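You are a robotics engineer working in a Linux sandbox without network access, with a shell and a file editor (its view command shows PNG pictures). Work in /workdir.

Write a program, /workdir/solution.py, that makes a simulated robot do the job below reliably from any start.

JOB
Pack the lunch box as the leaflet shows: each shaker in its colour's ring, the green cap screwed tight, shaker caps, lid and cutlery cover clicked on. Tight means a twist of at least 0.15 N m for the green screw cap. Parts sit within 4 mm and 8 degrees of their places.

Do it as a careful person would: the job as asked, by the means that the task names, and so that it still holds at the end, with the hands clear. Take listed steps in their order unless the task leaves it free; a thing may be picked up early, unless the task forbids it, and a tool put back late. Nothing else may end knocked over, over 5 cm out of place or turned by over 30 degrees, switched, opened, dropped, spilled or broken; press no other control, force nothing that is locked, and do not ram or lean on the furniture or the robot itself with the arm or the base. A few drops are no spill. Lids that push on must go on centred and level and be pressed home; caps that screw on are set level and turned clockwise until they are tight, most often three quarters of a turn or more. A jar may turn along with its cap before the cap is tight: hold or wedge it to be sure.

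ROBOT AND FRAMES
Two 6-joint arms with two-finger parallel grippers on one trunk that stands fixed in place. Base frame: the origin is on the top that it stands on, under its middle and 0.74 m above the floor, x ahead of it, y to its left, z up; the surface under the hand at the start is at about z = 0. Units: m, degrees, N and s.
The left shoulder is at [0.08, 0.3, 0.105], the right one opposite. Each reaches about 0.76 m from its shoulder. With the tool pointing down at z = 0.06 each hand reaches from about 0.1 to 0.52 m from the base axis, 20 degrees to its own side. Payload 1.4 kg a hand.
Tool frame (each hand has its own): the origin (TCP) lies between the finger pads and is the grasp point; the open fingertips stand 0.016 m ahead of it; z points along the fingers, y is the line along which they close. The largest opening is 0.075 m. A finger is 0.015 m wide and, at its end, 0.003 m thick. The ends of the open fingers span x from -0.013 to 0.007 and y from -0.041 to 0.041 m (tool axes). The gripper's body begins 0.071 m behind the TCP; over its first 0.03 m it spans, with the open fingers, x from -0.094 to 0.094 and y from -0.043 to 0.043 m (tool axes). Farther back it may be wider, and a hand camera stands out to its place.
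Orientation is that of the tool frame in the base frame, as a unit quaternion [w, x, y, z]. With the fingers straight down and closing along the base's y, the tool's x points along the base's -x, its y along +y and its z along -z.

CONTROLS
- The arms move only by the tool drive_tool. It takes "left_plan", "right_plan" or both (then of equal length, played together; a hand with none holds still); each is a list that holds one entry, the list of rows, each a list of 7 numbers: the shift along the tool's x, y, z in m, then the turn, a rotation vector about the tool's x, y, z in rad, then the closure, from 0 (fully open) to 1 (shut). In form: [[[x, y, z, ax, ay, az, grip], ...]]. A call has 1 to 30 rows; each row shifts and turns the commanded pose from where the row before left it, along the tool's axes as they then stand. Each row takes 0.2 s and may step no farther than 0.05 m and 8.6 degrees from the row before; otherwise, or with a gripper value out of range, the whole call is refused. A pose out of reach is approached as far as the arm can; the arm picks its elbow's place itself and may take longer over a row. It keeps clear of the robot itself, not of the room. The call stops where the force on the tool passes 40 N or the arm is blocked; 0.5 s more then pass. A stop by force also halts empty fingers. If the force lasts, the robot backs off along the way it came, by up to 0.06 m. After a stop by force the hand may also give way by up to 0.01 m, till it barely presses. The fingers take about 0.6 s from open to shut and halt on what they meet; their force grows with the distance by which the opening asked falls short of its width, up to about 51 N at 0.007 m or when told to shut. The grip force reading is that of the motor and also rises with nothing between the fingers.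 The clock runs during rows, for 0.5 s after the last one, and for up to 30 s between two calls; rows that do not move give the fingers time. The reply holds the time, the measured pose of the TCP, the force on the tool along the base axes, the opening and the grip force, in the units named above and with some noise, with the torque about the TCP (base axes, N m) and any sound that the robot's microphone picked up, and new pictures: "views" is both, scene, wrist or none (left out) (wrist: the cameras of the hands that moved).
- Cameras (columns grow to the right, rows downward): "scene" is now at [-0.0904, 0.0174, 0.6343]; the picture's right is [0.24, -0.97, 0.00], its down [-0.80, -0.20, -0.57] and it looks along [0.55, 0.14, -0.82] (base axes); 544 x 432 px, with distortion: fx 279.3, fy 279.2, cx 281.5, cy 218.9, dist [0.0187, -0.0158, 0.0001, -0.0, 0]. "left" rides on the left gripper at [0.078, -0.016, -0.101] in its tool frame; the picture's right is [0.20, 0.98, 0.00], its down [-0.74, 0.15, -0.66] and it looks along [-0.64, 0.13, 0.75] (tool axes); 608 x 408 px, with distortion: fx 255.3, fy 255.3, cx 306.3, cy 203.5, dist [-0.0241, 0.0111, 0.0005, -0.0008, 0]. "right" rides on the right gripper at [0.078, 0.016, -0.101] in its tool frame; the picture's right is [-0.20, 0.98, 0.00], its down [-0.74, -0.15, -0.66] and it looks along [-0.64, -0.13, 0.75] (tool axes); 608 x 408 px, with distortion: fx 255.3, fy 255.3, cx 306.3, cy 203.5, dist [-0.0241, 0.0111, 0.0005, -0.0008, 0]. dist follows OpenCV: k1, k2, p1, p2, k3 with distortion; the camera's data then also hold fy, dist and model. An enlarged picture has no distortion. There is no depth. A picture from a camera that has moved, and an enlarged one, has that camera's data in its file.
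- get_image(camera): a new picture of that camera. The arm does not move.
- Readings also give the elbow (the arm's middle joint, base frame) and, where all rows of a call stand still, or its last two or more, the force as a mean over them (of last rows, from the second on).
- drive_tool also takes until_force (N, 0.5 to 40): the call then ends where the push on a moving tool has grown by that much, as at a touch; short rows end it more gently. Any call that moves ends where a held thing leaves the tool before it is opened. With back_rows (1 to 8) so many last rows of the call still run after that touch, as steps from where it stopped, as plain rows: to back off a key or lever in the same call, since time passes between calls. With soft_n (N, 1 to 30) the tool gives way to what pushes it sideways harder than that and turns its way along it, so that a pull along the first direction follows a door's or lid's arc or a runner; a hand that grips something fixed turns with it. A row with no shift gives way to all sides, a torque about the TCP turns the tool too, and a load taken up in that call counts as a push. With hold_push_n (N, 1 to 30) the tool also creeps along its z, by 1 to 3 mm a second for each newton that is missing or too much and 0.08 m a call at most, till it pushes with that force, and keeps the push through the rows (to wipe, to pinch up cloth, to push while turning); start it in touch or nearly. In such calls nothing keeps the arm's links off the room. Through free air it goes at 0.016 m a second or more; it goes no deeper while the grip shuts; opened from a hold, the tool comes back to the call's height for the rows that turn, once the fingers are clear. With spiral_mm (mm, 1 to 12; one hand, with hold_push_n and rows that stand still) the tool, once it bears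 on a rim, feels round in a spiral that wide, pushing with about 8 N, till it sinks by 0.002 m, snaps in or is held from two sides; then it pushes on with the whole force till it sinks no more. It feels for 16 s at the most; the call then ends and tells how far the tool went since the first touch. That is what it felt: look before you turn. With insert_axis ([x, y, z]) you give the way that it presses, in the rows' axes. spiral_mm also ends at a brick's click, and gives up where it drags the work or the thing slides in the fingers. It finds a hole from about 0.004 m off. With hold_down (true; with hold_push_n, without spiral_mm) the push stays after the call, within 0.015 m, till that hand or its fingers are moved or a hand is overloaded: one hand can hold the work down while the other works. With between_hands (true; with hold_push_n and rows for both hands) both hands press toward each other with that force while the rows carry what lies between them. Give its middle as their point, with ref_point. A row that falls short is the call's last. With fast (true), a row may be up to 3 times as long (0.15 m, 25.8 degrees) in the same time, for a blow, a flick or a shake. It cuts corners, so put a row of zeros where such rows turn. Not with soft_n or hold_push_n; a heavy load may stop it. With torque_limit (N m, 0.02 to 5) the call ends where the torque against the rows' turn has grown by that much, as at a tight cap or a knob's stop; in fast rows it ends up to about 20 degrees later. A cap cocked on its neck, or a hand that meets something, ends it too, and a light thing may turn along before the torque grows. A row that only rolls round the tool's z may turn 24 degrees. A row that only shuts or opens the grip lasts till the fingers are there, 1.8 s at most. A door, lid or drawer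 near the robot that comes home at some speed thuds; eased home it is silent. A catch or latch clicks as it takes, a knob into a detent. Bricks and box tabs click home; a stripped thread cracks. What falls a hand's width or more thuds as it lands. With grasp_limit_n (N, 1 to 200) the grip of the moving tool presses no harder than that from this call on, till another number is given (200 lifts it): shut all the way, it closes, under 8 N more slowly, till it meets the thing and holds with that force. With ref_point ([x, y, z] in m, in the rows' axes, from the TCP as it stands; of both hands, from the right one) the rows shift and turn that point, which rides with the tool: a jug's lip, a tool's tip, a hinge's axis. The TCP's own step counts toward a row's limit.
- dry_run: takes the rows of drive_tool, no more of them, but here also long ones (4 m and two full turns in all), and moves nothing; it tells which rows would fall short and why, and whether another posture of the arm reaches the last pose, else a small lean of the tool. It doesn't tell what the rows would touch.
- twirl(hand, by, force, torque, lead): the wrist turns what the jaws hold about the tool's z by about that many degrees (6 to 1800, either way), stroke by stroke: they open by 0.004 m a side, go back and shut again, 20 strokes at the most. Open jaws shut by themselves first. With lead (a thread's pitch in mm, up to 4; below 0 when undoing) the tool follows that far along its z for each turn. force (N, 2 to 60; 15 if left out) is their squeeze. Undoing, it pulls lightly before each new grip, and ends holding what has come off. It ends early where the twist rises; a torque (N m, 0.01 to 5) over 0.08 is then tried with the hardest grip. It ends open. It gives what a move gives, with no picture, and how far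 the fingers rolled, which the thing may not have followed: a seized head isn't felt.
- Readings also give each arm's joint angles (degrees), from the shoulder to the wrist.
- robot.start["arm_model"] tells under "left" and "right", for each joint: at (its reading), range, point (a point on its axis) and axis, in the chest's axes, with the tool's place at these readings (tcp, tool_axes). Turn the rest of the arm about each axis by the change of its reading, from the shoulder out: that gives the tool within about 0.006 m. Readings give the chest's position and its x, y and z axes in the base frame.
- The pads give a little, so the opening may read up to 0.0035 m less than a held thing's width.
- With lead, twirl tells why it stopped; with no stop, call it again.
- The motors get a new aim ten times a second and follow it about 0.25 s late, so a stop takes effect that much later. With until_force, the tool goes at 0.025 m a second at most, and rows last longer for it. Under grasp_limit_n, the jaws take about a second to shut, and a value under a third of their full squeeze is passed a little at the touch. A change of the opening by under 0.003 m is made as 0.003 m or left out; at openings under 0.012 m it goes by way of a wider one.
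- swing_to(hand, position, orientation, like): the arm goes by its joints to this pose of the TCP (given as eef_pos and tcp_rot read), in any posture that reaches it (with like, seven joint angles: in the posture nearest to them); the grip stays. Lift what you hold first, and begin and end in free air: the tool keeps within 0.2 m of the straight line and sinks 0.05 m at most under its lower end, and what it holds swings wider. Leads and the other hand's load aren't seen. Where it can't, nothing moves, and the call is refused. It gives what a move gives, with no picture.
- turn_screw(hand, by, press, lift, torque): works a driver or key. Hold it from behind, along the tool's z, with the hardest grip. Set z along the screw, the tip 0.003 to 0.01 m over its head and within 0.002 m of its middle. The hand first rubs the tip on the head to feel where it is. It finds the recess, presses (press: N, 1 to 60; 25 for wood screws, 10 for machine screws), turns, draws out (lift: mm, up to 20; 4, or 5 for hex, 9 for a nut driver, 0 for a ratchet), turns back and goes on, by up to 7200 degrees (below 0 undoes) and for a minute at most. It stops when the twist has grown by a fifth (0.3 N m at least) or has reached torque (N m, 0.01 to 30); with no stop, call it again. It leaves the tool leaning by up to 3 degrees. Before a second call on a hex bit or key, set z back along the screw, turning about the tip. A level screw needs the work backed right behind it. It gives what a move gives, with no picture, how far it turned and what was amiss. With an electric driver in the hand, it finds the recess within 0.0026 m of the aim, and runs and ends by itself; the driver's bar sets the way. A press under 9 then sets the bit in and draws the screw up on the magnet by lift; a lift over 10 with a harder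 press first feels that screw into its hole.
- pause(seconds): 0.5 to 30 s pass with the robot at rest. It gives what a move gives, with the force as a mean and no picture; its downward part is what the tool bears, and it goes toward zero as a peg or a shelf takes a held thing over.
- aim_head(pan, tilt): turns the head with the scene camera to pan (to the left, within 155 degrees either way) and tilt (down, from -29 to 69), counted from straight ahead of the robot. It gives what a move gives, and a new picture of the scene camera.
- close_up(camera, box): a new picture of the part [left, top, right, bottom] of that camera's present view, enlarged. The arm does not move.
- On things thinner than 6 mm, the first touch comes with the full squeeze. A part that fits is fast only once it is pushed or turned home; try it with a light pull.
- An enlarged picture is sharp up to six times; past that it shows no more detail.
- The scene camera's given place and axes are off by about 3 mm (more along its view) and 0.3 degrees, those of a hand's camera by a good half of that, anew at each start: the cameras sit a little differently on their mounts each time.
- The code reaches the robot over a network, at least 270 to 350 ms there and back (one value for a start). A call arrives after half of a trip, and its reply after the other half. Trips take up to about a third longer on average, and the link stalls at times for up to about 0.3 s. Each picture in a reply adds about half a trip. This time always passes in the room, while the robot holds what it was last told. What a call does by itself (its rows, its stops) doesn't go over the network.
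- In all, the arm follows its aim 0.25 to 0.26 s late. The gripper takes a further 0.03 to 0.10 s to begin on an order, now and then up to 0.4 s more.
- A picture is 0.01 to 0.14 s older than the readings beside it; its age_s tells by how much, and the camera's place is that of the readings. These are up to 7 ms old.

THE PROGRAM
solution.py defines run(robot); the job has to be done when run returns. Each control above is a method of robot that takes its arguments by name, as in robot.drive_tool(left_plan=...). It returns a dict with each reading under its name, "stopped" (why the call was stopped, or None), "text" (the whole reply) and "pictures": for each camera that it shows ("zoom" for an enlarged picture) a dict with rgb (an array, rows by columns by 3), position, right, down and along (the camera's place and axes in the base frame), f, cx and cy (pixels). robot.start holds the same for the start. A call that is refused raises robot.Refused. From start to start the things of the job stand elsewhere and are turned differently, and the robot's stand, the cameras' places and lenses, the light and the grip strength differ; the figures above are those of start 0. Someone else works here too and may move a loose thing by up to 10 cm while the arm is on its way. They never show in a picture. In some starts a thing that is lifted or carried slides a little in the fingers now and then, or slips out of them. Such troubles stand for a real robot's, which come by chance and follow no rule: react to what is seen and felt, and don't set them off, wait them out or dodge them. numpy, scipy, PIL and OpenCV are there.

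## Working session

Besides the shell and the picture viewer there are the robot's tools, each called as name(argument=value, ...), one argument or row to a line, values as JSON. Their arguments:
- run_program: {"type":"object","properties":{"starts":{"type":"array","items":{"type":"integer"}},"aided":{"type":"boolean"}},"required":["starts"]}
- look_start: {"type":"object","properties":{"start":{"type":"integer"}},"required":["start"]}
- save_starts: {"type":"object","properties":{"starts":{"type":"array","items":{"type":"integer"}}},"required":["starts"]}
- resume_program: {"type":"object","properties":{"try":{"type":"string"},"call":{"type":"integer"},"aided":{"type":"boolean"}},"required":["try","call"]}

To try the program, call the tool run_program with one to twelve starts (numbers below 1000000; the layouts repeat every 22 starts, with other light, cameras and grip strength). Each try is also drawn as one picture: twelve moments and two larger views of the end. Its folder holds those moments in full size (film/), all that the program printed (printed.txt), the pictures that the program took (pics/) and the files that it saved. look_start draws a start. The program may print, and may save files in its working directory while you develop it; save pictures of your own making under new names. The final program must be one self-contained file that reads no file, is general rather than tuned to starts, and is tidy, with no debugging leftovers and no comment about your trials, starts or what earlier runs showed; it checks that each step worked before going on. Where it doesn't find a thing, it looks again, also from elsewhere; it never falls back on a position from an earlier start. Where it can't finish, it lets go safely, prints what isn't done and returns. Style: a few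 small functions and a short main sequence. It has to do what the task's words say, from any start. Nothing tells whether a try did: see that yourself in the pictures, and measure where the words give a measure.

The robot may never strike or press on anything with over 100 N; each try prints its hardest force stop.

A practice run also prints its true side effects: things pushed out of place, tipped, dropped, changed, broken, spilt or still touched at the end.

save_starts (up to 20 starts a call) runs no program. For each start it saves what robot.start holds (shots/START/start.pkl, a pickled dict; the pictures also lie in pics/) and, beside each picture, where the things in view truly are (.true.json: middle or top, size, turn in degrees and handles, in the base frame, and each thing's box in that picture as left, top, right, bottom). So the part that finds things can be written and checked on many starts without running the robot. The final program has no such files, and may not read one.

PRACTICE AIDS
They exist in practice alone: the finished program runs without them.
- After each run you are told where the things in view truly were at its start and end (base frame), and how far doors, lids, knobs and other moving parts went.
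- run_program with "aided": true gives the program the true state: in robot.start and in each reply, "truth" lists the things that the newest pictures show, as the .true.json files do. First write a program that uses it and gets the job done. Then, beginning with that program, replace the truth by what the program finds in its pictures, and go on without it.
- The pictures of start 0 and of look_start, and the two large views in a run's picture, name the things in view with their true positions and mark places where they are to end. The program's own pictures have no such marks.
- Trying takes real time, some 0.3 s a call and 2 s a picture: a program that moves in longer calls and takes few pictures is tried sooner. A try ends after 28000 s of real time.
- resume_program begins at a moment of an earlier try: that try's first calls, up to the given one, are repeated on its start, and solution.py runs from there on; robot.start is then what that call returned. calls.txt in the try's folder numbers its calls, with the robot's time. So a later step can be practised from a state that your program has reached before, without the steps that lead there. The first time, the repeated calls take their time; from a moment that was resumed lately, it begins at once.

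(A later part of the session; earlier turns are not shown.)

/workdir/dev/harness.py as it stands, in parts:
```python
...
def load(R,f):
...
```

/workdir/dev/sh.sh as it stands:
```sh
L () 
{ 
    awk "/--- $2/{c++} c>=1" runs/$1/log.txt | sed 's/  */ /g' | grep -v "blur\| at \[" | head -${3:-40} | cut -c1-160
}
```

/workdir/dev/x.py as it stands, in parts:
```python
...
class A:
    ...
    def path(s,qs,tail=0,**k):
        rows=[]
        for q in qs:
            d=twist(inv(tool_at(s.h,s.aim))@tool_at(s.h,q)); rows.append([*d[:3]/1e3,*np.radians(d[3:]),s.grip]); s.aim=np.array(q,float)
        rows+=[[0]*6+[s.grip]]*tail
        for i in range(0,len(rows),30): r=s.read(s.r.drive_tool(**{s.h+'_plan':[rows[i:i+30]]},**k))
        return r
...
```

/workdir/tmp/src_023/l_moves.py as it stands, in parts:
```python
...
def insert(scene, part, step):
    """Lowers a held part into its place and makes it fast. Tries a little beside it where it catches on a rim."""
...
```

View /workdir/tmp/a.png

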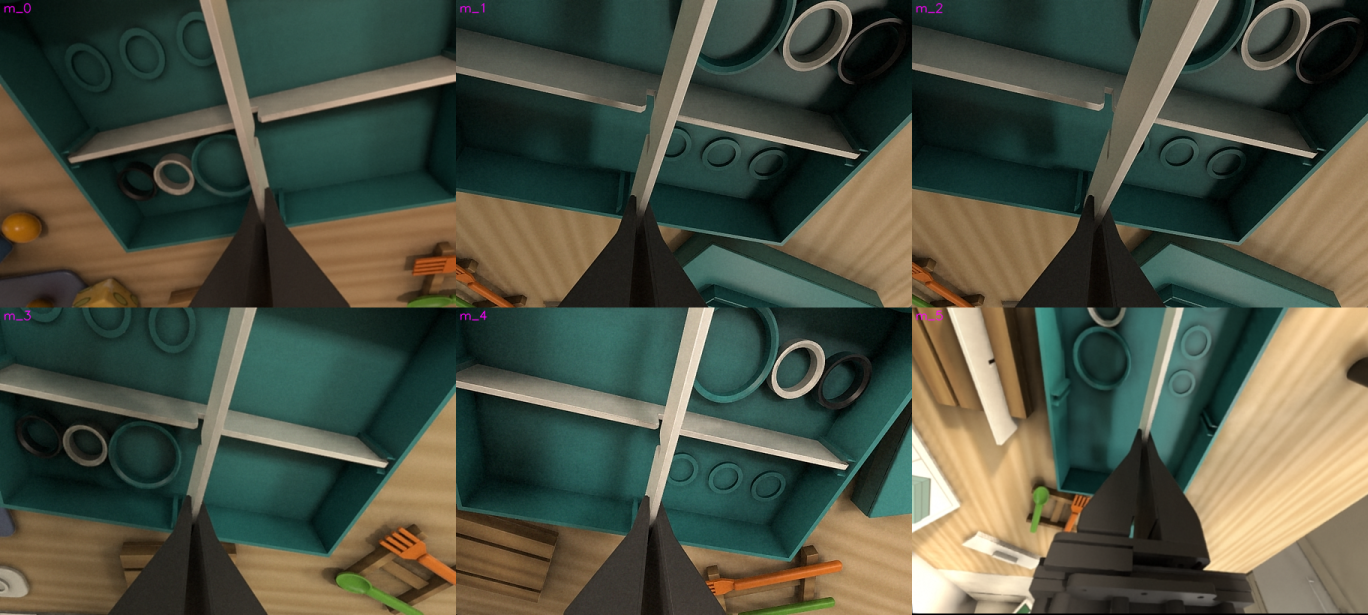

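```bash
cd /workdir; python3 - <<'E'
import re,glob,numpy as np
for f in sorted(glob.glob('runs/02[013]_*/log.txt')):
    name=None; rows=[]; k=0
    for l in open(f):
        if l.startswith('---'): name=l[4:l.index('#')].strip(); k=0
        if name and 'divider' in name:
            if l.startswith('    at') : rows.append([float(x) for x in re.findall(r'-?[\d.]+',l)])
            if l.startswith('  down'):
                d=[float(x) for x in re.findall(r'-?[\d.]+',l)]; k+=1
                if k<2 and len(rows)>=5: print(f[5:16],name[:5],' | '.join('%4.1f %4.1f %4.1f y%4.1f'%(r[0],r[1],r[2],r[5]) for r in rows[1:4]),'down',d[2])
                rows=[]
E
```

```text
020_start0/ long  -2.8 -0.1 38.6 y 0.2 |  1.2 -0.1 37.3 y 0.0 | -0.7  0.1 30.6 y 0.0 down 2.0
020_start0/ short -3.0  0.0 38.4 y 0.2 | -0.4 -0.2 36.8 y 0.1 |  1.5 -0.2 30.3 y 0.1 down -0.0
020_start2/ long  -3.7  0.6 38.7 y 0.1 | -0.1  0.7 37.4 y 0.1 |  0.2  0.5 30.3 y 0.1 down 1.0
020_start2/ short -2.7  0.6 38.6 y 0.1 |  0.4  1.5 37.3 y-0.4 | -0.8  1.9 31.1 y-0.5 down 0.0
020_start3/ long  -2.9  0.1 38.1 y 0.1 | -1.0 -1.1 35.2 y 0.3 | -0.2 -0.6 29.4 y-0.0 down 0.8
020_start3/ short -2.8 -0.2 38.5 y-0.0 | -0.6  0.7 35.7 y-0.1 |  0.4  0.1 30.5 y-0.0 down 0.8
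020_start4/ long  -2.8  0.3 38.0 y-0.1 | -0.6  0.6 36.0 y-0.1 |  0.4  0.2 29.5 y-0.1 down 0.5
020_start4/ short -3.4 -0.6 38.0 y-0.1 |  1.5 -2.4 36.8 y-0.1 |  2.1 -0.8 29.6 y-0.3 down 0.4
021_start22 long  -2.6 -0.4 38.5 y 0.0 | -0.1 -1.9 37.3 y 0.1 | -0.5 -0.2 30.5 y 0.3 down 4.5
021_start22 short -2.9  0.1 39.3 y-0.1 | -1.4 -0.1 38.5 y-0.1 | -1.1 -0.6 31.7 y-0.1 down 3.0
021_start24 long  -3.8  1.1 38.0 y 0.1 |  2.4  0.7 36.4 y 0.3 |  1.0  0.6 29.6 y 0.1 down 0.5
021_start24 short -4.3 -0.7 40.2 y-0.0 | -5.9 -0.5 39.6 y 0.1 | -4.3 -0.5 35.2 y-0.0 down 9.7
021_start26 long  -2.3 -0.0 38.9 y 0.0 | -1.6  1.2 37.3 y-0.3 |  0.7 -0.6 30.9 y-0.3 down 0.9
021_start26 short -3.3  0.4 38.7 y-0.3 |  0.2 -2.7 36.8 y-0.0 |  1.1 -2.6 31.1 y 0.1 down 0.7
021_start27 long  -3.3  0.6 36.9 y 0.1 |  2.0  0.8 35.2 y-0.0 |  0.7 -0.2 30.1 y 0.1 down 1.5
021_start27 short -3.3 -0.5 39.1 y 0.0 | -2.1 -0.1 39.4 y 0.1 | -1.7  0.1 31.2 y-0.1 down 0.5
021_start35 long  -3.7 -0.2 38.5 y-0.2 |  2.1  1.5 36.2 y-0.1 |  2.1  2.0 31.8 y-0.1 down 3.3
021_start35 short -4.5 -0.3 39.2 y-0.2 | -3.9 -0.5 37.0 y-0.1 | -0.7  0.1 31.9 y-0.1 down 2.1
021_start38 long  -2.6  0.2 38.7 y-0.0 | -0.6  2.3 37.0 y-0.2 |  2.0  1.6 29.7 y-0.3 down 1.5
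021_start38 short -3.0 -0.6 38.4 y-0.0 | -0.5 -0.7 37.3 y-0.3 |  0.6 -0.4 29.6 y-0.1 down 0.8
023_start25 long  -3.3 -0.5 38.3 y 0.2 |  1.0 -0.4 36.5 y-0.0 | -0.9  0.5 30.2 y 0.3 down 0.8
023_start25 short -3.0  0.3 38.9 y 0.1 | -2.4  2.7 36.5 y 0.0 | -2.5  2.0 30.6 y-0.1 down 9.5
023_start44 long  -2.2 -0.6 37.8 y 0.1 |  0.5 -2.8 38.4 y 0.2 |  0.2 -1.7 33.0 y 0.3 down 3.0
023_start44 short -4.5  0.3 37.9 y-0.1 | -0.6  0.1 38.2 y-0.1 | -0.4  0.3 30.6 y-0.1 down 1.1
023_start46 long  -3.7  0.2 39.7 y 0.1 |  1.1  2.0 38.1 y-0.4 | -0.0  2.0 31.0 y-0.5 down 0.6
023_start46 short -3.0 -0.2 38.1 y 0.1 | -0.9 -0.7 37.6 y 0.1 | -0.2 -0.4 30.7 y 0.1 down 0.3
023_start48 long  -4.5 -0.0 39.2 y-0.1 | -2.2  0.5 37.4 y 0.1 | -2.2 -1.4 32.4 y 0.1 down 23.1
023_start48 long  -2.8 -0.1 37.9 y 0.0 |  2.6  0.4 36.2 y-0.0 |  0.1 -2.0 28.9 y 0.2 down 0.6
023_start48 short -2.5 -0.2 38.2 y 0.3 |  1.0 -3.2 37.6 y 0.6 |  0.3 -1.1 29.0 y 0.4 down 0.6
023_start57 long  -3.2  0.7 39.2 y 0.3 |  0.7  2.6 37.0 y-0.4 |  0.3  1.6 32.1 y-0.1 down 18.8
023_start57 long  -3.3  0.4 38.5 y-0.0 |  4.4  3.3 37.4 y-0.1 |  2.8  2.6 30.6 y 0.2 down 10.5
023_start57 long  -3.1  0.6 37.7 y 0.0 |  5.1  1.5 37.5 y 0.1 |  3.1  2.2 30.3 y 0.0 down 17.2
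023_start60 long  -2.9 -0.6 38.1 y 0.2 | -1.1  2.2 36.5 y-0.0 | -0.5  2.3 31.2 y-0.3 down 22.9
023_start60 short -2.1 -0.3 37.3 y 0.1 | -0.8 -1.1 37.4 y-0.0 | -1.4  1.6 31.5 y-0.0 down 0.4
```

```bash
cd /workdir; source dev/sh.sh; L 023_start46 lid 30; L 023_start46 "salt shaker" 22;  L 023_start46 "white cap" 26; grep -n "verify tomato\|TRUE" runs/023_start60/log.txt | sed 's/  */ /g' | head -40
```

```text
--- lid # 549
 locate box 0.82 588 [ 0.5 1.7 2.9 -0.3 -0.2 0.2]
 verify long divider 0.94 307 [-0.3 -0.2 -0. -0.3 0.4 -0.3]
 verify short divider 0.92 179 [-1. 0.1 -0.1 -0.2 0.6 -0.3]
 verify frittata 1 0.84 70 [-1.3 -1.4 -0.2 -0. 1. -0.3]
 verify frittata 2 0.76 94 [ 1.4 -0.8 0.4 -0. -1.6 -0.4]
 verify ice pack 0.7 137 [-0. -0.7 -0.5 0.1 -1.3 -1.1]
 verify tomato 1 1.0 60 [-0.4 -0.1 -0. 0.1 -0.2 0. ]
 verify tomato 2 0.94 54 [ 0.2 -0.2 -0.1 -0. 0.4 0. ]
 verify tomato 3 1.0 61 [ 0.3 -0.1 -0.2 -0. 0.6 0. ]
 verify pepper shaker 0.93 30 [-0.1 -0.6 -0. 0.3 -0.4 -0. ]
 verify salt shaker 0.76 32 [ 4. 0.3 0. 2.3 -2.1 -0. ]
TROUBLE the salt shaker does not sit right
--- salt shaker # 554
plan salt shaker 11.3 ('left', 12.0) None 5.9 6.0
 locate salt shaker 0.94 18 [-0.2 -1.3 -2.3 0. 0. -0. ]
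 lost salt shaker 0.42 192
TROUBLE the salt shaker is not where it was
--- salt shaker # 560
TROUBLE not found: salt shaker
--- salt shaker # 645
TROUBLE not found: salt shaker
--- salt shaker # 730
TROUBLE not found: salt shaker
--- salt shaker # 815
TROUBLE not found: salt shaker
--- salt shaker # 900
TROUBLE not found: salt shaker
--- salt shaker # 985
TROUBLE not found: salt shaker
--- salt shaker # 362
plan salt shaker 0.1 ('left', 0.0) None 0.0 0.1
 locate salt shaker 0.95 127 [ 0.2 0.9 0. -0. 0. 0. ]
 locate salt shaker 0.98 382 [-0.2 0.6 0.3 -0. 0. 0. ]
 grasp salt shaker [-0.6 -1. -0.2 -0.1 0. -0.3] opening 18.9 20
 in hand salt shaker 0.93 240 [-0.6 0.3 -0.2 0.6 -0.5 -0. ]
 locate box 0.86 700 [-0.7 1.4 -0. 0. -0. 0. ]
 down [ 0.3 0.7 0.3 0.1 -0.4 0.3]
 locate box 0.87 692 [ 0.1 0. -0.1 0. -0. 0. ]
 verify salt shaker 0.92 111 [-0.2 0.4 0.1 -0.3 -0.5 -0. ]
 TRUE [ 66.7 36.1 4. 157. ] tilt 0 top 47
== checkpoint salt shaker call 383 t 875.2 cpu 79
--- pot # 383
plan pot 1.9 ('left', 0.0) None 0.0 1.8
 locate pot 0.92 321 [ 1.2 -0.7 2.1 -0. 0. 0. ]
 locate pot 0.96 356 [ 0.1 1.1 1.8 -0. 0. 0. ]
 grasp pot [-0.4 -0.9 1.7 -0.2 0. -0.1] opening 39.4 40
 in hand pot 0.98 295 [-0.5 0.6 0.3 1. -1. -0. ]
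 locate box 0.8 430 [-0.6 -0.5 0.1 -0.1 0. 0.1]
 down [ 0.2 1.2 0.1 0.2 -0.3 0.1]
 locate box 0.81 519 [-0. -0. -0. -0.1 0. 0. ]
 verify pot 0.9 297 [-0. 0.1 0.2 -0.7 -0.2 -0. ]
--- white cap # 435
plan white cap 0.3 ('left', 0.0) None 0.0 0.3
 locate white cap 0.84 77 [ 1.9 -2. 0.2 -0. 0. 0. ]
 locate white cap 0.98 383 [-0.5 0.4 0.9 -0. 0. 0. ]
 grasp white cap [ 0.2 -1.2 0.4 -0. -0.1 -0. ] opening 22.4 23.8
 in hand white cap 0.94 223 [-0.2 0.4 -0.3 0. 0. 0. ]
 locate box 0.81 537 [-0.1 -0.6 -0. -0. -0. 0. ]
 down [-0.2 1.1 1.2 0.1 -0.1 0.2]
 press 5 [ 0.5 1.3 0.7 0.1 -0.3 0.3]
 press 12 [ 0.7 1.3 0.2 0.2 -0.3 0.2]
 press 18 [ 0.7 1.6 -0.4 0.3 -0.4 0.2]
 press 24 [-0.7 3.1 -3.1 0.9 0. 0.1]
#462 heard: snap
 press 30 [-0.8 3.2 -5.2 1. 0.1 0.1]
 TRUE [ 66.7 36.1 40. 169. ] tilt 0 top 52
== checkpoint white cap call 465 t 1036.7 cpu 85
--- green cap # 465
plan green cap 1.5 ('left', 0.0) None 0.0 1.5
 locate green cap 0.9 164 [-0.1 2. 2.5 -0. -0. -0. ]
 locate green cap 0.85 392 [-0.1 0.2 -0. 0. 0. -0. ]
 grasp green cap [-1.1 -1.3 -0.1 -0.1 -0.3 0.1] opening 41.3 43
 in hand green cap 0.88 307 [-0.2 0.5 0.4 -0. -0. -0. ]
 locate box 0.78 425 [-0.4 -0.1 -0.1 -0. 0. -0.1]
 down [-0.7 0.4 5.3 0.5 0. 0.1]
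 turn 14 0.04 0.9 [ 0.7 1.1 4.7 0.6 -1.2 -29.1] [-1.1, 0.2, 15.7]
 turn 14 0.05 0.9 [ 0.8 0.8 1.2 0.9 -1.2 -29.1] [-0.7, 0.9, 13.8]
40: TRUE [-1. 0. 4. 0.] tilt 0 top 40
62: TRUE [ 0. 0. 4. -90.] tilt 0 top 40
78: TRUE [-81. -35. 4. 0.] tilt 0 top 34
94: TRUE [-30. -34. 4. -89.] tilt 0 top 34
110: TRUE [-55. 35. 4. 179.] tilt 0 top 40
125: verify tomato 1 0.61 39 [-1.1 -0. -0.7 -0. -0. -0. ]
126: TRUE [ 89. -37. 1. -13.] tilt 6 top 29
142: verify tomato 2 0.94 60 [ 0.1 0.6 0.4 -0. 0. 0. ]
143: TRUE [ 23. -37. 2. -51.] tilt 9 top 31
158: verify tomato 3 1.0 52 [ 0.4 0. 0.2 -0. 0. 0. ]
159: TRUE [ 55. -36. 3. -97.] tilt 6 top 30
175: TRUE [ 96. 35. 4. -152.] tilt 0 top 47
191: TRUE [ 67. 36. 4. -159.] tilt 0 top 47
207: TRUE [ 29. 36. 4. -34.] tilt 0 top 48
226: TRUE [356. -86. 0. 70.] tilt 0 top 12 stale
267: TRUE [ 67. 36. 40. 136.] tilt 0 top 52
291: TRUE [ 29. 36. 38. -43.] tilt 0 top 53
300: verify tomato 1 0.75 39 [-1.4 1.8 -1.2 -1.1 0.2 -0. ]
301: verify tomato 2 1.0 61 [-0.2 1.1 0.4 -1.1 0.1 -0. ]
302: verify tomato 3 1.0 63 [ 0.3 0.7 0.2 -1.2 0.1 -0. ]
322: TRUE [-294. -97. 0. -153.] tilt 0 top 39 stale
338: TRUE [ 1. 14. 59. 0.] tilt 0 top 67
354: TRUE [ 1. -13. 59. 0.] tilt 0 top 67
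380: TRUE [ 0. 0. 66. 180.] tilt 0 top 87
```

```bash
cd /workdir; source dev/sh.sh; L 023_start60 "tomato 1" 18; python3 - <<'E'
import pickle,numpy as np
for n,name,k,r in pickle.load(open('runs/023_start60/log.pkl','rb')):
    if 262<=n<=296 and 'left_eef_pos' in r:
        T=[' '.join('%d'%round(1000*v) for v in t['centre'])+' s%s'%np.round(1000*np.array(t['size']),1) for t in r.get('truth') or [] if t['name']=='orange tomato']
        print(n,len(k.get('left_plan',[[]])[0]),k.get('grasp_limit_n'),round(k.get('left_plan',[[[0]]])[0][-1][-1],2),(1000*np.array(r['left_eef_pos'])).round(1),r['left_contact_force'],round(1000*r['left_opening'],1),r['left_grasp_force'],'|'.join(T)[:100])
E
grep -n "^---" runs/023_start60/log.txt | tr '\n' ' '; cat runs/023_start60/printed.txt | tail
```

```text
--- tomato 1 # 267
plan tomato 1 0.7 ('left', 0.0) None 0.1 0.6
 locate tomato 1 0.96 55 [-0.2 -0.8 -2.6 0. 0. 0. ]
 locate tomato 1 0.96 334 [ 0. 0.3 1.1 -0. 0. -0. ]
 grasp tomato 1 [-1.7 -1.3 2.5 -0.1 0.2 -0.1] opening 20.0 24
 in hand tomato 1 0.67 181 [ 0.7 0.7 0. -0. -0. -0. ]
 locate box 0.81 592 [-0.6 -0. 0.3 0. 0.1 0.1]
 down [-1.3 1.5 -0.5 0.3 0.2 -0. ]
 locate box 0.82 632 [ 0.4 0.2 0.3 -0. 0.1 -0. ]
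 verify tomato 1 0.61 39 [-1.1 -0. -0.7 -0. -0. -0. ]
 TRUE [ 89. -37. 1. -13.] tilt 6 top 29
== checkpoint tomato 1 call 289 t 602.4 cpu 59
--- tomato 2 # 289
plan tomato 2 3.8 ('left', 24.0) None 0.0 3.8
 locate tomato 2 0.97 62 [ 2.8 0.5 -1.7 -0. 0. -0. ]
 locate tomato 2 0.97 364 [-2. -0.5 1.5 -0. -0. -0. ]
 grasp tomato 2 [ 1.3 -1.3 0.2 -0.5 0.3 -0.1] opening 22.9 24
 side view 0.81 [ 45. 54. 15. -0. -0. -40.]
262 1 25 1.0 [237.  567.7  44.1] [0.3, 1.0, 3.3] 45.8 24.4 309 356 12 s[24. 24. 24.]|472 286 12 s[24. 24. 24.]|288 209 18 s[24. 24. 24.]
263 2 25 1.0 [236.7 567.6  44.5] [-0.9, -0.5, 1.0] 45.8 24.3 309 356 12 s[24. 24. 24.]|472 286 12 s[24. 24. 24.]|288 209 18 s[24. 24. 24.]
264 2 25 0.33 [236.6 567.9  44.5] [0.8, -0.1, 0.4] 49.9 0.0 309 356 12 s[24. 24. 24.]|472 286 12 s[24. 24. 24.]|288 209 18 s[24. 24. 24.]
265 6 25 0.33 [237.4 567.2  91.2] [0.4, 0.1, -1.3] 49.9 0.0 309 356 12 s[24. 24. 24.]|472 286 12 s[24. 24. 24.]|288 209 18 s[24. 24. 24.]
266 6 25 0.33 [237.7 567.2  93.7] [-0.1, 0.1, 1.2] 49.9 0.0 309 356 12 s[24. 24. 24.]|472 286 12 s[24. 24. 24.]|288 209 18 s[24. 24. 24.]
268 30 25 0.28 [470.7 284.2  58.5] [0.4, 0.5, 0.8] 53.8 0.2 309 356 12 s[24. 24. 24.]|472 286 12 s[24. 24. 24.]|288 209 18 s[24. 24. 24.]
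270 6 25 0.45 [470.2 284.2  56.2] [0.9, 1.5, 1.7] 41.1 0.1 309 356 12 s[24. 24. 24.]|472 286 12 s[24. 24. 24.]|288 209 18 s[24. 24. 24.]
271 6 25 0.45 [470.6 284.8  55.3] [-0.6, 0.3, 0.6] 41.1 0.2 309 356 12 s[24. 24. 24.]|472 286 12 s[24. 24. 24.]|288 209 18 s[24. 24. 24.]
273 4 25 0.45 [471.8 283.7  27.1] [0.3, 0.5, 0.7] 41.1 0.0 309 356 12 s[24. 24. 24.]|472 286 12 s[24. 24. 24.]|288 209 18 s[24. 24. 24.]
274 4 25 0.45 [472.8 283.5  22. ] [0.1, 0.9, 0.9] 41.1 0.1 309 356 12 s[24. 24. 24.]|472 286 12 s[24. 24. 24.]|288 209 18 s[24. 24. 24.]
275 1 25 0.45 [473.2 282.9  21.1] [0.8, 1.0, 0.1] 41.1 0.0 309 356 12 s[24. 24. 24.]|472 286 12 s[24. 24. 24.]|288 209 18 s[24. 24. 24.]
276 2 3 1.0 [472.1 282.7  18.6] [0.7, 0.9, 0.3] 20.0 16.7 309 356 12 s[24. 24. 24.]|471 285 12 s[24. 24. 24.]|288 209 18 s[24. 24. 24.]
277 5 3 1.0 [470.5 282.8  51.1] [-0.7, 0.4, -1.3] 19.5 5.4 309 356 12 s[24. 24. 24.]|469 285 43 s[24. 24. 24.]|288 209 18 s[24. 24. 24.]
278 30 3 1.0 [164.6 427.2  77.6] [-1.3, 1.3, 1.2] 19.5 5.2 309 356 12 s[24. 24. 24.]|163 426 67 s[24. 24. 24.]|288 209 18 s[24. 24. 24.]
281 6 3 1.0 [165.6 430.4  75. ] [-1.7, 0.4, 0.8] 19.5 4.7 309 356 12 s[24. 24. 24.]|164 429 65 s[24. 24. 24.]|288 209 18 s[24. 24. 24.]
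282 15 3 1.0 [164.5 429.1  32.9] [-0.2, 0.3, 1.3] 19.5 5.9 309 356 12 s[24. 24. 24.]|163 427 22 s[24. 24. 24.]|288 209 18 s[24. 24. 24.]
283 1 3 1.0 [164.9 429.1  32.3] [-0.6, 0.6, 1.3] 19.5 5.0 309 356 12 s[24. 24. 24.]|163 427 22 s[24. 24. 24.]|288 209 18 s[24. 24. 24.]
284 4 3 1.0 [164.2 428.6  26. ] [-0.2, 1.0, 1.2] 19.5 5.3 309 356 12 s[24. 24. 24.]|163 426 16 s[24. 24. 24.]|288 209 18 s[24. 24. 24.]
285 2 3 1.0 [164.4 428.8  25.7] [0.0, 0.2, 0.5] 19.5 5.2 309 356 12 s[24. 24. 24.]|163 427 15 s[24. 24. 24.]|288 209 18 s[24. 24. 24.]
286 2 3 0.61 [164.3 429.   25.7] [-0.5, 0.8, 0.9] 29.4 0.0 309 356 12 s[24. 24. 24.]|164 428 15 s[24. 24. 24.]|288 209 18 s[24. 24. 24.]
287 7 3 0.61 [164.7 428.   74.4] [0.4, 0.4, -1.0] 29.4 0.1 309 356 12 s[24. 24. 24.]|164 428 15 s[24. 24. 24.]|288 209 18 s[24. 24. 24.]
288 6 3 0.61 [164.3 428.7  75.7] [-0.7, 0.4, 1.7] 29.4 0.0 309 356 12 s[24. 24. 24.]|164 428 15 s[24. 24. 24.]|288 209 18 s[24. 24. 24.]
290 19 3 0.28 [305.  354.5  59.3] [-0.4, 0.2, 2.1] 54.6 0.1 309 356 12 s[24. 24. 24.]|164 428 15 s[24. 24. 24.]|288 209 18 s[24. 24. 24.]
292 6 3 0.45 [306.4 356.   57.1] [0.0, 0.6, 1.4] 41.6 0.0 309 356 12 s[24. 24. 24.]|164 428 15 s[24. 24. 24.]|288 209 18 s[24. 24. 24.]
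293 6 3 0.45 [307.9 355.7  58.4] [0.5, 0.3, 1.9] 41.6 0.1 309 356 12 s[24. 24. 24.]|164 428 15 s[24. 24. 24.]|288 209 18 s[24. 24. 24.]
295 4 3 0.45 [303.7 353.1  29.2] [-0.2, 1.1, 1.1] 41.6 0.1 309 356 12 s[24. 24. 24.]|164 428 15 s[24. 24. 24.]|288 209 18 s[24. 24. 24.]
296 4 3 0.45 [306.  353.8  24.2] [-0.5, 0.5, 1.9] 41.6 0.2 309 356 12 s[24. 24. 24.]|164 428 15 s[24. 24. 24.]|288 209 18 s[24. 24. 24.]
9:--- long divider # 119 42:--- short divider # 167 64:--- frittata 1 # 195 80:--- frittata 2 # 216 96:--- ice pack # 243 112:--- tomato 1 # 267 128:--- tomato 2 # 289 145:--- tomato 3 # 315 161:--- pepper shaker # 339 177:--- salt shaker # 362 193:--- pot # 389 209:--- black cap # 414 228:--- white cap # 437 233:--- white cap # 439 269:--- green cap # 519 293:--- lid # 606 324:--- spoon # 643 340:--- fork # 670 356:--- cover # 695 calls 739 t 1494.9 cpu 99 MB 274
```

```bash
cd /workdir; python3 - <<'E'
import pickle,numpy as np,glob
for f in sorted(glob.glob('runs/0[12]*/log.pkl')):
    L=pickle.load(open(f,'rb')); last={}; out=[]
    for i,(n,name,k,r) in enumerate(L):
        for h in('left','right'):
            if h+'_plan' in k:
                c=k[h+'_plan'][0][-1][-1]
                if c==1 and last.get(h,(1,))[0]<1 and k.get('grasp_limit_n',200)<8:
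                    nx=next(x[3] for x in L[i+1:] if h+'_plan' in x[2])
                    out.append('%.0f>%.1f(%.0f|%.0f)%.1fs'%(last[h][1],1000*r[h+'_opening'],r[h+'_grasp_force'],nx[h+'_grasp_force'],r['time']-last[h][2]))
                last[h]=(c,1000*r[h+'_opening'],r['time'])
    if out: print(f[5:16],' '.join(out))
E
```

```text
  File "<stdin>", line 4, in <module>
ValueError: not enough values to unpack (expected 4, got 3)
```

```bash
cd /workdir; python3 - <<'E'
import pickle,numpy as np,glob
for f in sorted(glob.glob('runs/01[4-9]*/log.pkl')+glob.glob('runs/02*/log.pkl')):
    L=pickle.load(open(f,'rb')); last={}; out=[]
    if not L or len(L[0])!=4: continue
    for i,(n,name,k,r) in enumerate(L):
        for h in('left','right'):
            if h+'_plan' in k and name=='drive_tool':
                c=k[h+'_plan'][0][-1][-1]
                if c==1 and last.get(h,(1,))[0]<1 and k.get('grasp_limit_n',200)<8:
                    nx=next((x[3] for x in L[i+1:] if h+'_plan' in x[2]),r)
                    out.append('%.0f>%.1f(%.0f|%.0f)%.1fs'%(last[h][1],1000*r[h+'_opening'],r[h+'_grasp_force'],nx[h+'_grasp_force'],r['time']-last[h][2]))
                last[h]=(c,1000*r[h+'_opening'],r['time'])
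    if out: print(f[5:16],' '.join(out))
E
```

```text
014_start1/ 58>41.5(6|6)2.3s 58>0.0(44|0)4.6s 58>0.0(0|0)4.7s 58>0.0(44|0)4.7s 36>0.0(24|0)3.3s 33>0.0(11|0)3.0s 31>1.0(2|0)2.8s 30>0.0(14|0)2.9s 30>0.0(11|0)2.9s 30>1.0(0|0)2.6s 30>0.0(14|0)2.8s 30>1.0(0|0)2.6s 30>0.0(0|0)2.6s
017_start9/ 58>42.6(3|3)2.2s 58>42.2(4|4)2.3s 39>23.4(2|2)2.3s 39>22.6(6|6)2.4s 40>22.6(6|6)2.4s
018_start1/ 58>0.0(44|0)4.7s 58>42.2(3|3)2.3s
018_start18 55>42.4(2|2)2.1s 58>40.7(13|7)2.4s 58>40.5(20|8)2.3s 39>22.5(6|7)2.3s
018_start7/ 58>41.6(7|7)2.3s 57>47.9(2|0)1.9s 39>22.4(7|7)2.4s 38>21.3(8|7)3.0s 30>22.0(13|7)1.7s
018_start9/ 58>42.4(4|3)2.2s 58>42.7(2|2)2.3s 39>23.4(3|2)2.3s 39>22.4(6|7)2.4s 39>21.8(12|7)2.5s
020_start0/ 64>15.1(2|0)6.7s
020_start2/ 58>42.6(2|2)2.3s 57>41.4(6|6)2.2s 39>23.2(2|2)2.3s 38>21.7(12|6)2.1s 37>22.8(4|4)2.0s 38>22.4(5|5)2.3s 38>23.2(3|3)2.2s 38>23.6(2|2)2.2s 39>23.2(2|2)2.3s 38>21.7(13|6)2.2s
020_start3/ 58>41.8(7|7)2.8s 57>41.8(6|6)2.2s 39>22.0(6|6)2.4s 38>22.0(8|5)2.0s 32>22.8(4|3)1.8s 38>22.4(5|4)2.3s
020_start4/ 58>41.6(8|7)2.8s 54>44.1(16|6)2.0s 39>23.4(2|2)2.3s 38>22.9(3|3)2.3s 35>22.7(3|4)2.1s
021_start22 60>42.2(6|5)2.5s 60>42.5(3|3)2.5s 58>41.1(19|6)2.5s 41>22.4(4|4)2.4s 42>23.1(3|3)2.5s 36>23.5(2|2)2.1s 41>23.1(3|3)2.6s
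021_start26 60>44.8(3|3)2.2s 60>41.8(6|5)2.4s 41>22.8(4|4)2.4s 41>22.4(5|4)2.3s 41>22.4(5|5)2.3s
021_start27 60>41.8(6|6)2.4s 61>41.7(6|7)3.1s 43>22.1(7|6)2.6s 39>21.3(20|7)2.5s 41>22.8(4|4)2.4s
021_start35 60>42.2(4|0)2.5s 60>42.4(2|2)2.3s 58>41.6(7|7)2.5s 41>22.6(4|3)2.5s 41>23.6(3|2)2.4s 41>23.0(3|2)2.5s
021_start38 61>0.0(28|0)5.6s 60>41.3(7|8)3.2s 60>40.9(12|8)2.2s 42>22.3(6|7)2.4s 41>22.8(3|4)2.5s 41>23.2(2|2)2.3s
023_start25 60>41.8(5|6)2.4s 60>42.5(4|3)2.3s 41>22.7(4|4)2.5s 41>22.3(4|4)2.4s 36>23.0(2|3)2.0s 41>23.2(2|2)2.5s
023_start44 58>42.5(2|2)2.3s 60>42.5(2|2)2.5s 60>42.3(4|3)2.5s 41>22.7(3|4)2.5s 41>23.2(2|3)2.5s 41>23.2(2|2)2.5s
023_start46 60>41.8(5|5)2.4s 60>42.7(2|2)2.5s 60>41.6(6|6)2.5s 42>22.1(6|5)2.4s 41>22.7(4|4)2.5s 41>23.2(2|2)2.4s
023_start48 60>41.6(7|7)3.3s 59>44.6(5|5)2.3s 41>23.1(3|3)2.3s 41>22.8(4|4)2.5s 41>22.8(4|4)2.5s
023_start60 61>42.4(3|3)2.4s 60>42.1(5|5)2.4s 41>20.0(17|5)2.9s 42>22.9(3|2)2.4s 41>23.4(2|2)2.2s
```

```bash
cd /workdir; python3 - <<'E'
import sys; sys.path.insert(0,'/workdir/dev')
from lib import *
# (n,hand,j_before,j_after,aim,goal,sense,0,push,nrows)
D=[]
for f in sorted(glob.glob('runs/02[13]_*/lags.pkl')):
    L=pickle.load(open(f,'rb')); prev={}
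    for n,h,j0,j1,aim,goal,sense,_,push,rows in L:
        p=prev.get(h); prev[h]=(aim,goal,sense,push)
        if p is None or push or p[3]: continue
        for k in range(6):
            if sense[k] and p[2][k]: D.append((k,sense[k],sense[k]!=p[2][k],abs(goal[k]-p[1][k]),(aim[k]-j1[k])*sense[k],(j1[k]-goal[k])*sense[k],(j1[k]-j0[k])*sense[k],(aim[k]-goal[k])*sense[k],rows,(goal[k]-j0[k])*sense[k]))
D=np.array(D)
for k in range(6):
  print('joint',k+1)
  for rev in (0,1):
    s=''
    for lo,hi in((.03,.3),(.3,.7),(.7,1.5),(1.5,4),(4,15)):
        m=(D[:,0]==k)&(D[:,2]==rev)&(D[:,9]>lo)&(D[:,9]<hi)&(D[:,8]<9)
        if m.sum()>5: s+=' | %.1f-%.1f n%4d lag %.2f±%.2f err %5.2f±%.2f st%2d%%'%(lo,hi,m.sum(),np.median(D[m,4]),D[m,4].std(),np.median(D[m,5]),D[m,5].std(),100*(abs(D[m,6])<.04).mean())
    print(' rev' if rev else ' fwd',s)
E
```

```text
joint 1
 fwd  | 0.0-0.3 n 458 lag 0.46±0.19 err -0.02±0.14 st20% | 0.3-0.7 n 137 lag 0.57±0.27 err -0.06±0.22 st 6% | 0.7-1.5 n 114 lag 0.48±0.32 err -0.02±0.26 st 1% | 1.5-4.0 n  25 lag 0.54±0.48 err -0.05±0.37 st 0% | 4.0-15.0 n  46 lag 0.37±0.39 err  0.11±0.39 st 0%
 rev  | 0.0-0.3 n  27 lag 0.31±0.16 err  0.17±0.10 st 0% | 0.3-0.7 n  30 lag 0.51±0.21 err -0.00±0.18 st 3% | 0.7-1.5 n  21 lag 0.52±0.18 err -0.03±0.13 st 0% | 1.5-4.0 n  15 lag 0.20±0.28 err  0.25±0.29 st 0%
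joint 2
 fwd  | 0.0-0.3 n 610 lag 0.87±0.43 err -0.03±0.20 st19% | 0.3-0.7 n 517 lag 1.08±0.56 err -0.17±0.29 st12% | 0.7-1.5 n 301 lag 1.29±0.79 err -0.27±0.57 st 9% | 1.5-4.0 n 241 lag 1.38±1.19 err -0.40±1.18 st 7%
 rev  | 0.0-0.3 n  51 lag 0.83±0.35 err  0.03±0.26 st 7% | 0.3-0.7 n  61 lag 0.94±0.50 err -0.07±0.43 st 3% | 0.7-1.5 n  73 lag 1.49±0.71 err -0.18±0.66 st 5% | 1.5-4.0 n 134 lag 1.24±0.76 err -0.01±0.75 st 0% | 4.0-15.0 n   7 lag 1.15±0.15 err -0.12±0.36 st 0%
joint 3
 fwd  | 0.0-0.3 n 467 lag 0.83±0.48 err -0.02±0.32 st15% | 0.3-0.7 n 461 lag 0.98±0.54 err -0.17±0.33 st12% | 0.7-1.5 n 404 lag 1.13±0.68 err -0.28±0.48 st 9% | 1.5-4.0 n 370 lag 1.96±1.25 err -1.01±1.22 st 8% | 4.0-15.0 n 236 lag 0.99±1.02 err -0.13±0.96 st 0%
 rev  | 0.0-0.3 n  17 lag 0.98±0.24 err -0.14±0.20 st17% | 0.3-0.7 n  19 lag 1.06±0.34 err -0.33±0.21 st15% | 0.7-1.5 n  66 lag 0.89±0.33 err -0.20±0.32 st 3% | 1.5-4.0 n  18 lag 1.12±0.21 err -0.38±0.27 st 0% | 4.0-15.0 n 181 lag 1.03±0.87 err -0.33±0.70 st 0%
joint 4
 fwd  | 0.0-0.3 n 460 lag 0.89±0.37 err  0.01±0.25 st12% | 0.3-0.7 n 383 lag 1.11±0.46 err -0.12±0.32 st 9% | 0.7-1.5 n 392 lag 1.16±0.60 err -0.23±0.50 st 7% | 1.5-4.0 n 383 lag 1.27±1.13 err -0.35±1.10 st 6% | 4.0-15.0 n 398 lag 1.58±1.87 err -0.62±1.85 st 2%
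 rev  | 0.0-0.3 n  33 lag 0.87±0.37 err -0.01±0.30 st15% | 0.3-0.7 n  10 lag 0.69±0.34 err  0.11±0.26 st 0% | 1.5-4.0 n  30 lag 1.14±0.42 err -0.35±0.45 st 0% | 4.0-15.0 n 182 lag 1.04±0.55 err -0.25±0.52 st 0%
joint 5
 fwd  | 0.0-0.3 n 515 lag 0.78±0.24 err -0.02±0.18 st20% | 0.3-0.7 n 139 lag 0.99±0.40 err -0.21±0.35 st10% | 0.7-1.5 n 111 lag 0.79±0.69 err -0.03±0.72 st 4% | 1.5-4.0 n  37 lag 1.17±0.90 err -0.37±0.97 st 8%
 rev  | 0.0-0.3 n   7 lag 0.59±0.42 err  0.21±0.41 st 0% | 0.3-0.7 n   8 lag 0.91±0.15 err -0.11±0.15 st 0% | 1.5-4.0 n  16 lag 1.26±0.34 err -0.46±0.32 st 0%
joint 6
 fwd  | 0.0-0.3 n 469 lag 0.74±0.23 err -0.00±0.17 st17% | 0.3-0.7 n 200 lag 0.76±0.31 err -0.04±0.26 st 5% | 0.7-1.5 n 164 lag 0.70±0.40 err  0.04±0.35 st 1% | 1.5-4.0 n  41 lag 0.86±0.54 err -0.05±0.41 st 0%
 rev  | 0.0-0.3 n  21 lag 0.63±0.25 err  0.05±0.20 st 9% | 0.3-0.7 n  35 lag 0.72±0.29 err  0.09±0.21 st 0% | 0.7-1.5 n  21 lag 0.69±0.36 err  0.07±0.27 st 0% | 1.5-4.0 n  19 lag 0.53±0.31 err  0.11±0.30 st 0%
```

```bash
cd /workdir; source dev/sh.sh; L 023_start60 "white cap" 42; L 023_start44 cover 42;  L 023_start48 lid 34 | grep -v verify
```

```text
--- white cap # 437
plan white cap 4.6 ('left', 0.0) None 4.5 0.2
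 lost white cap 0.04 59
TROUBLE the white cap is not where it was
--- white cap # 439
plan white cap 0.8 ('left', -12.0) None 0.6 0.8
 locate white cap 0.87 79 [1.4 2.2 5.3 0. 0. 0. ]
 locate white cap 1.0 376 [-0. 0.1 0.5 0. 0. -0. ]
 grasp white cap [ 1.4 1. 1.2 -0.6 0. -0. ] opening 22.1 23.8
 in hand white cap 0.63 196 [ 10.7 -0.9 -11.6 -0. -0. -0. ]
 locate box 0.76 422 [-1. -0. 0.1 0. -0. -0.1]
 down [-6.6 -2.1 13.3 -0.7 1.7 0.4]
 press 5 [-6.9 -1.7 12.7 -0.6 1.8 0.3]
 caught [-6.9 -1.7 12.7 -0.6 1.8 0.3]
 in hand white cap 0.59 198 [ 1.2 0.1 -0.2 -0. -0. -0. ]
 locate box 0.77 409 [-0.2 -0. 0. -0. 0. -0. ]
 down [-9.1 -1.6 14. -0.8 2.2 0.2]
 press 5 [-8.5 -1.3 13.3 -0.7 2.1 0.3]
 caught [-8.5 -1.3 13.3 -0.7 2.1 0.3]
 in hand white cap 0.72 198 [-0.7 -0.4 -1.3 0. 0. -0. ]
 locate box 0.78 401 [-0. -0.1 0.1 0. -0. 0. ]
 down [-14. -2.7 15. -1.2 3.7 0.8]
 press 5 [-13.1 -2.5 14.3 -1.1 3.5 0.8]
 caught [-13.1 -2.5 14.3 -1.1 3.5 0.8]
 in hand white cap 0.67 198 [-0.4 0.2 0.8 0. -0. 0. ]
 locate box 0.81 415 [-0.3 -0.3 -0. -0. -0. -0. ]
 down [-10.2 -2.5 14.2 -1.2 2.8 0.6]
#516 heard: snap
 press 5 [-8.5 -1.2 12.6 -0.6 2.2 0.5]
 TRUE [ 67. 36. 40. 136.] tilt 0 top 52
== checkpoint white cap call 519 t 1030.5 cpu 86
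--- green cap # 519
plan green cap 1.9 ('left', 0.0) None 0.8 0.8
 locate green cap 0.77 167 [ 2.2 -3.6 4.2 -0. 0. 0. ]
 locate green cap 0.7 390 [ 0.4 0.8 2.4 -0. 0. -0. ]
 grasp green cap [-1.2 -2.3 1.1 0.1 -0.4 0. ] opening 41.1 43
 in hand green cap 0.9 303 [ 0.3 0.5 0.9 0. -0. 0. ]
 locate box 0.76 482 [ 0.4 -0.4 -0.5 -0. 0. -0.1]
 down [0.4 0.4 5.2 0.1 0. 0. ]
 turn 14 0.07 0.97 [ 0.5 -0.4 3.9 1.1 0. -29. ] [-1.9, -1.3, 15.5]
 turn 14 0.03 0.55 [ 0.2 0.9 -1.8 1.9 0. -29.5] [-2.3, -1.5, 11.1]
 turn 14 0.07 0.71 [ 0.3 0.8 -1.1 1.8 -0.2 -29.3] [-2.6, -0.5, 12.9]
--- cover # 626
 locate lid 0.91 1093 [ 1.8 -2.2 1.5 0.2 0.1 0.2]
 verify spoon 0.76 211 [-0.2 -0. 1. 1.1 -0.2 -1. ]
 verify fork 0.97 141 [ 0.3 -0.9 0.5 -0.1 1.2 -0.1]
draw 3.5 [-26. 60. 33. 55. 91. 2.] [581. 573. 57.] [-97. -51.]
 locate cover 0.92 453 [-0.1 2.6 -2. 0. -0. -0.5]
 moved cover 0.03 [-27.9 76.3 -0. -0. 0. 0. ]
 locate cover 0.88 266 [-1.6 3.6 -1.6 -0.1 -0.1 -0.2]
plan cover 9.0 ('left', 45.0) None 9.0 0.0
 locate cover 0.96 535 [-2.8 3. -0.3 0.1 0.1 0.3]
 locate cover 0.97 501 [ 0.2 0.2 -0.1 0.1 0.1 0.1]
 grasp cover [ 2.3 -3.2 -1.7 0.2 0.7 -0.3] opening 49.0 50
 side view 0.85 [ 1. 92. 15. 0. 0. 40.]
 in hand cover 0.73 491 [ 1.1 -0.4 -0.3 0.3 -1.1 0.2]
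 locate lid 0.77 491 [ 2.5 -1. 0.8 0. -0. -0.1]
 down [-0.1 -0.5 4.6 0.1 0.1 0.1]
 press 5 [-0.7 -1. 3.1 -0. 0.2 0.1]
#673 left hand out of reach, approached as far as the arm can: row 1 (row 1: the arm would meet the robot's body; short by 0.009 m and 2.0 degrees)
 caught [-0.6 -0.7 5.7 0.9 -0. 0.2]
TROUBLE the left hand cannot get there with the cover
--- cover # 676
 in hand cover 0.65 492 [ 0.2 0.5 0.6 -0.4 -0.2 -0.1]
 locate lid 0.92 1112 [-0.2 -0.9 1.1 0.2 0.1 0.4]
 verify spoon 0.82 210 [-0.3 0. 0.9 0.5 -0.2 -1.2]
 verify fork 0.98 143 [ 0.4 -0.9 0.6 -0.3 1. -0.2]
plan cover 17.1 ('left', 45.0) [220. 40. 60.] 9.0 0.0
 locate cover 0.98 489 [ 0.7 0.7 -0.8 -0. -0. -0. ]
 locate cover 0.97 501 [ 0.1 0.3 0.7 0.1 0.1 -0.1]
 grasp cover [-1.8 0.5 -1.1 -0.3 -0.3 -0.4] opening 49.0 50
 in hand cover 0.77 545 [ 1.2 0.1 0.4 -0.1 -0. -0. ]
plan cover 0.0 ('left', 0.0) None 0.0 0.0
 locate cover 0.94 385 [ 0.2 1.2 1.5 0.1 -0. -0.2]
 locate cover 0.91 385 [-0.1 0. 0.5 0.1 -0. -0. ]
 grasp cover [-0.1 -1.4 0.7 -0.1 -0.4 -0.2] opening 49.3 50
 in hand cover 0.78 502 [0.2 0.2 0.6 0.2 0. 0.4]
 locate lid 0.93 486 [-1.5 1.3 -0.8 -0.1 0. 0.2]
 down [-0.4 0.1 1.5 -0.2 0.6 -0.1]
#735 heard: snap
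 press 5 [-0.5 -0.1 0.2 -0.2 0.5 -0.1]
 TRUE [-431.7 233.2 0. 17. ] tilt 0 top 21 stale
== checkpoint cover call 738 t 1671.3 cpu 102
The lunch box is packed.
--- lid # 624
 locate box 0.86 649 [-1.2 -2.3 1.4 0.4 0. -0.7]
plan lid 0.7 ('left', 12.0) None 0.0 0.1
 locate lid 0.9 954 [-1.4 2.8 -0. -0.1 0. -0.4]
 locate lid 0.9 960 [-0.7 -0.1 -0.2 -0. -0. -0. ]
 grasp lid [ 0.2 0. -0. -0.3 0.1 0. ] opening 55.4 55.5
 side view 2.17 [150. -70. 15. -0. 0. -0.]
 in hand lid 0.8 890 [-0.2 -0.8 -0.4 0.7 -0.3 0.1]
 locate box 0.53 125 [-1.3 -3.5 0.4 0.1 -0.1 -0.5]
 down [-0.9 -0.8 8.9 0.7 -1. 0.1]
 press 5 [-0.6 -1.1 7. 0.8 -1.1 0. ]
 caught [-0.6 -1.1 7. 0.8 -1.1 0. ]
 side view 2.22 [142. -76. 70. 0. -0. 40.]
 in hand lid 0.75 891 [-0.4 0.7 -0.3 -0. 2.3 -0.1]
 locate box 0.8 262 [-3.3 0.3 0.6 0. -0.2 -0.1]
 down [-1.8 0.4 4.3 0.8 -0.1 -0.1]
 press 5 [-2. -0. 2.5 0.7 -0.2 -0.2]
 press 12 [-2.6 -0.4 0.9 0.7 0. -0.2]
 press 18 [-2.7 -1. -0. 0.6 0.1 -0.4]
 press 24 [-3.9 -1.9 -2.3 0.5 0.2 -0.4]
 press 30 [-4.7 -2.9 -3.9 0.2 0.5 -0.5]
#676 heard: snap
 press 35 [-6.8 -3.7 -9.1 -0.8 1.1 -0.5]
```

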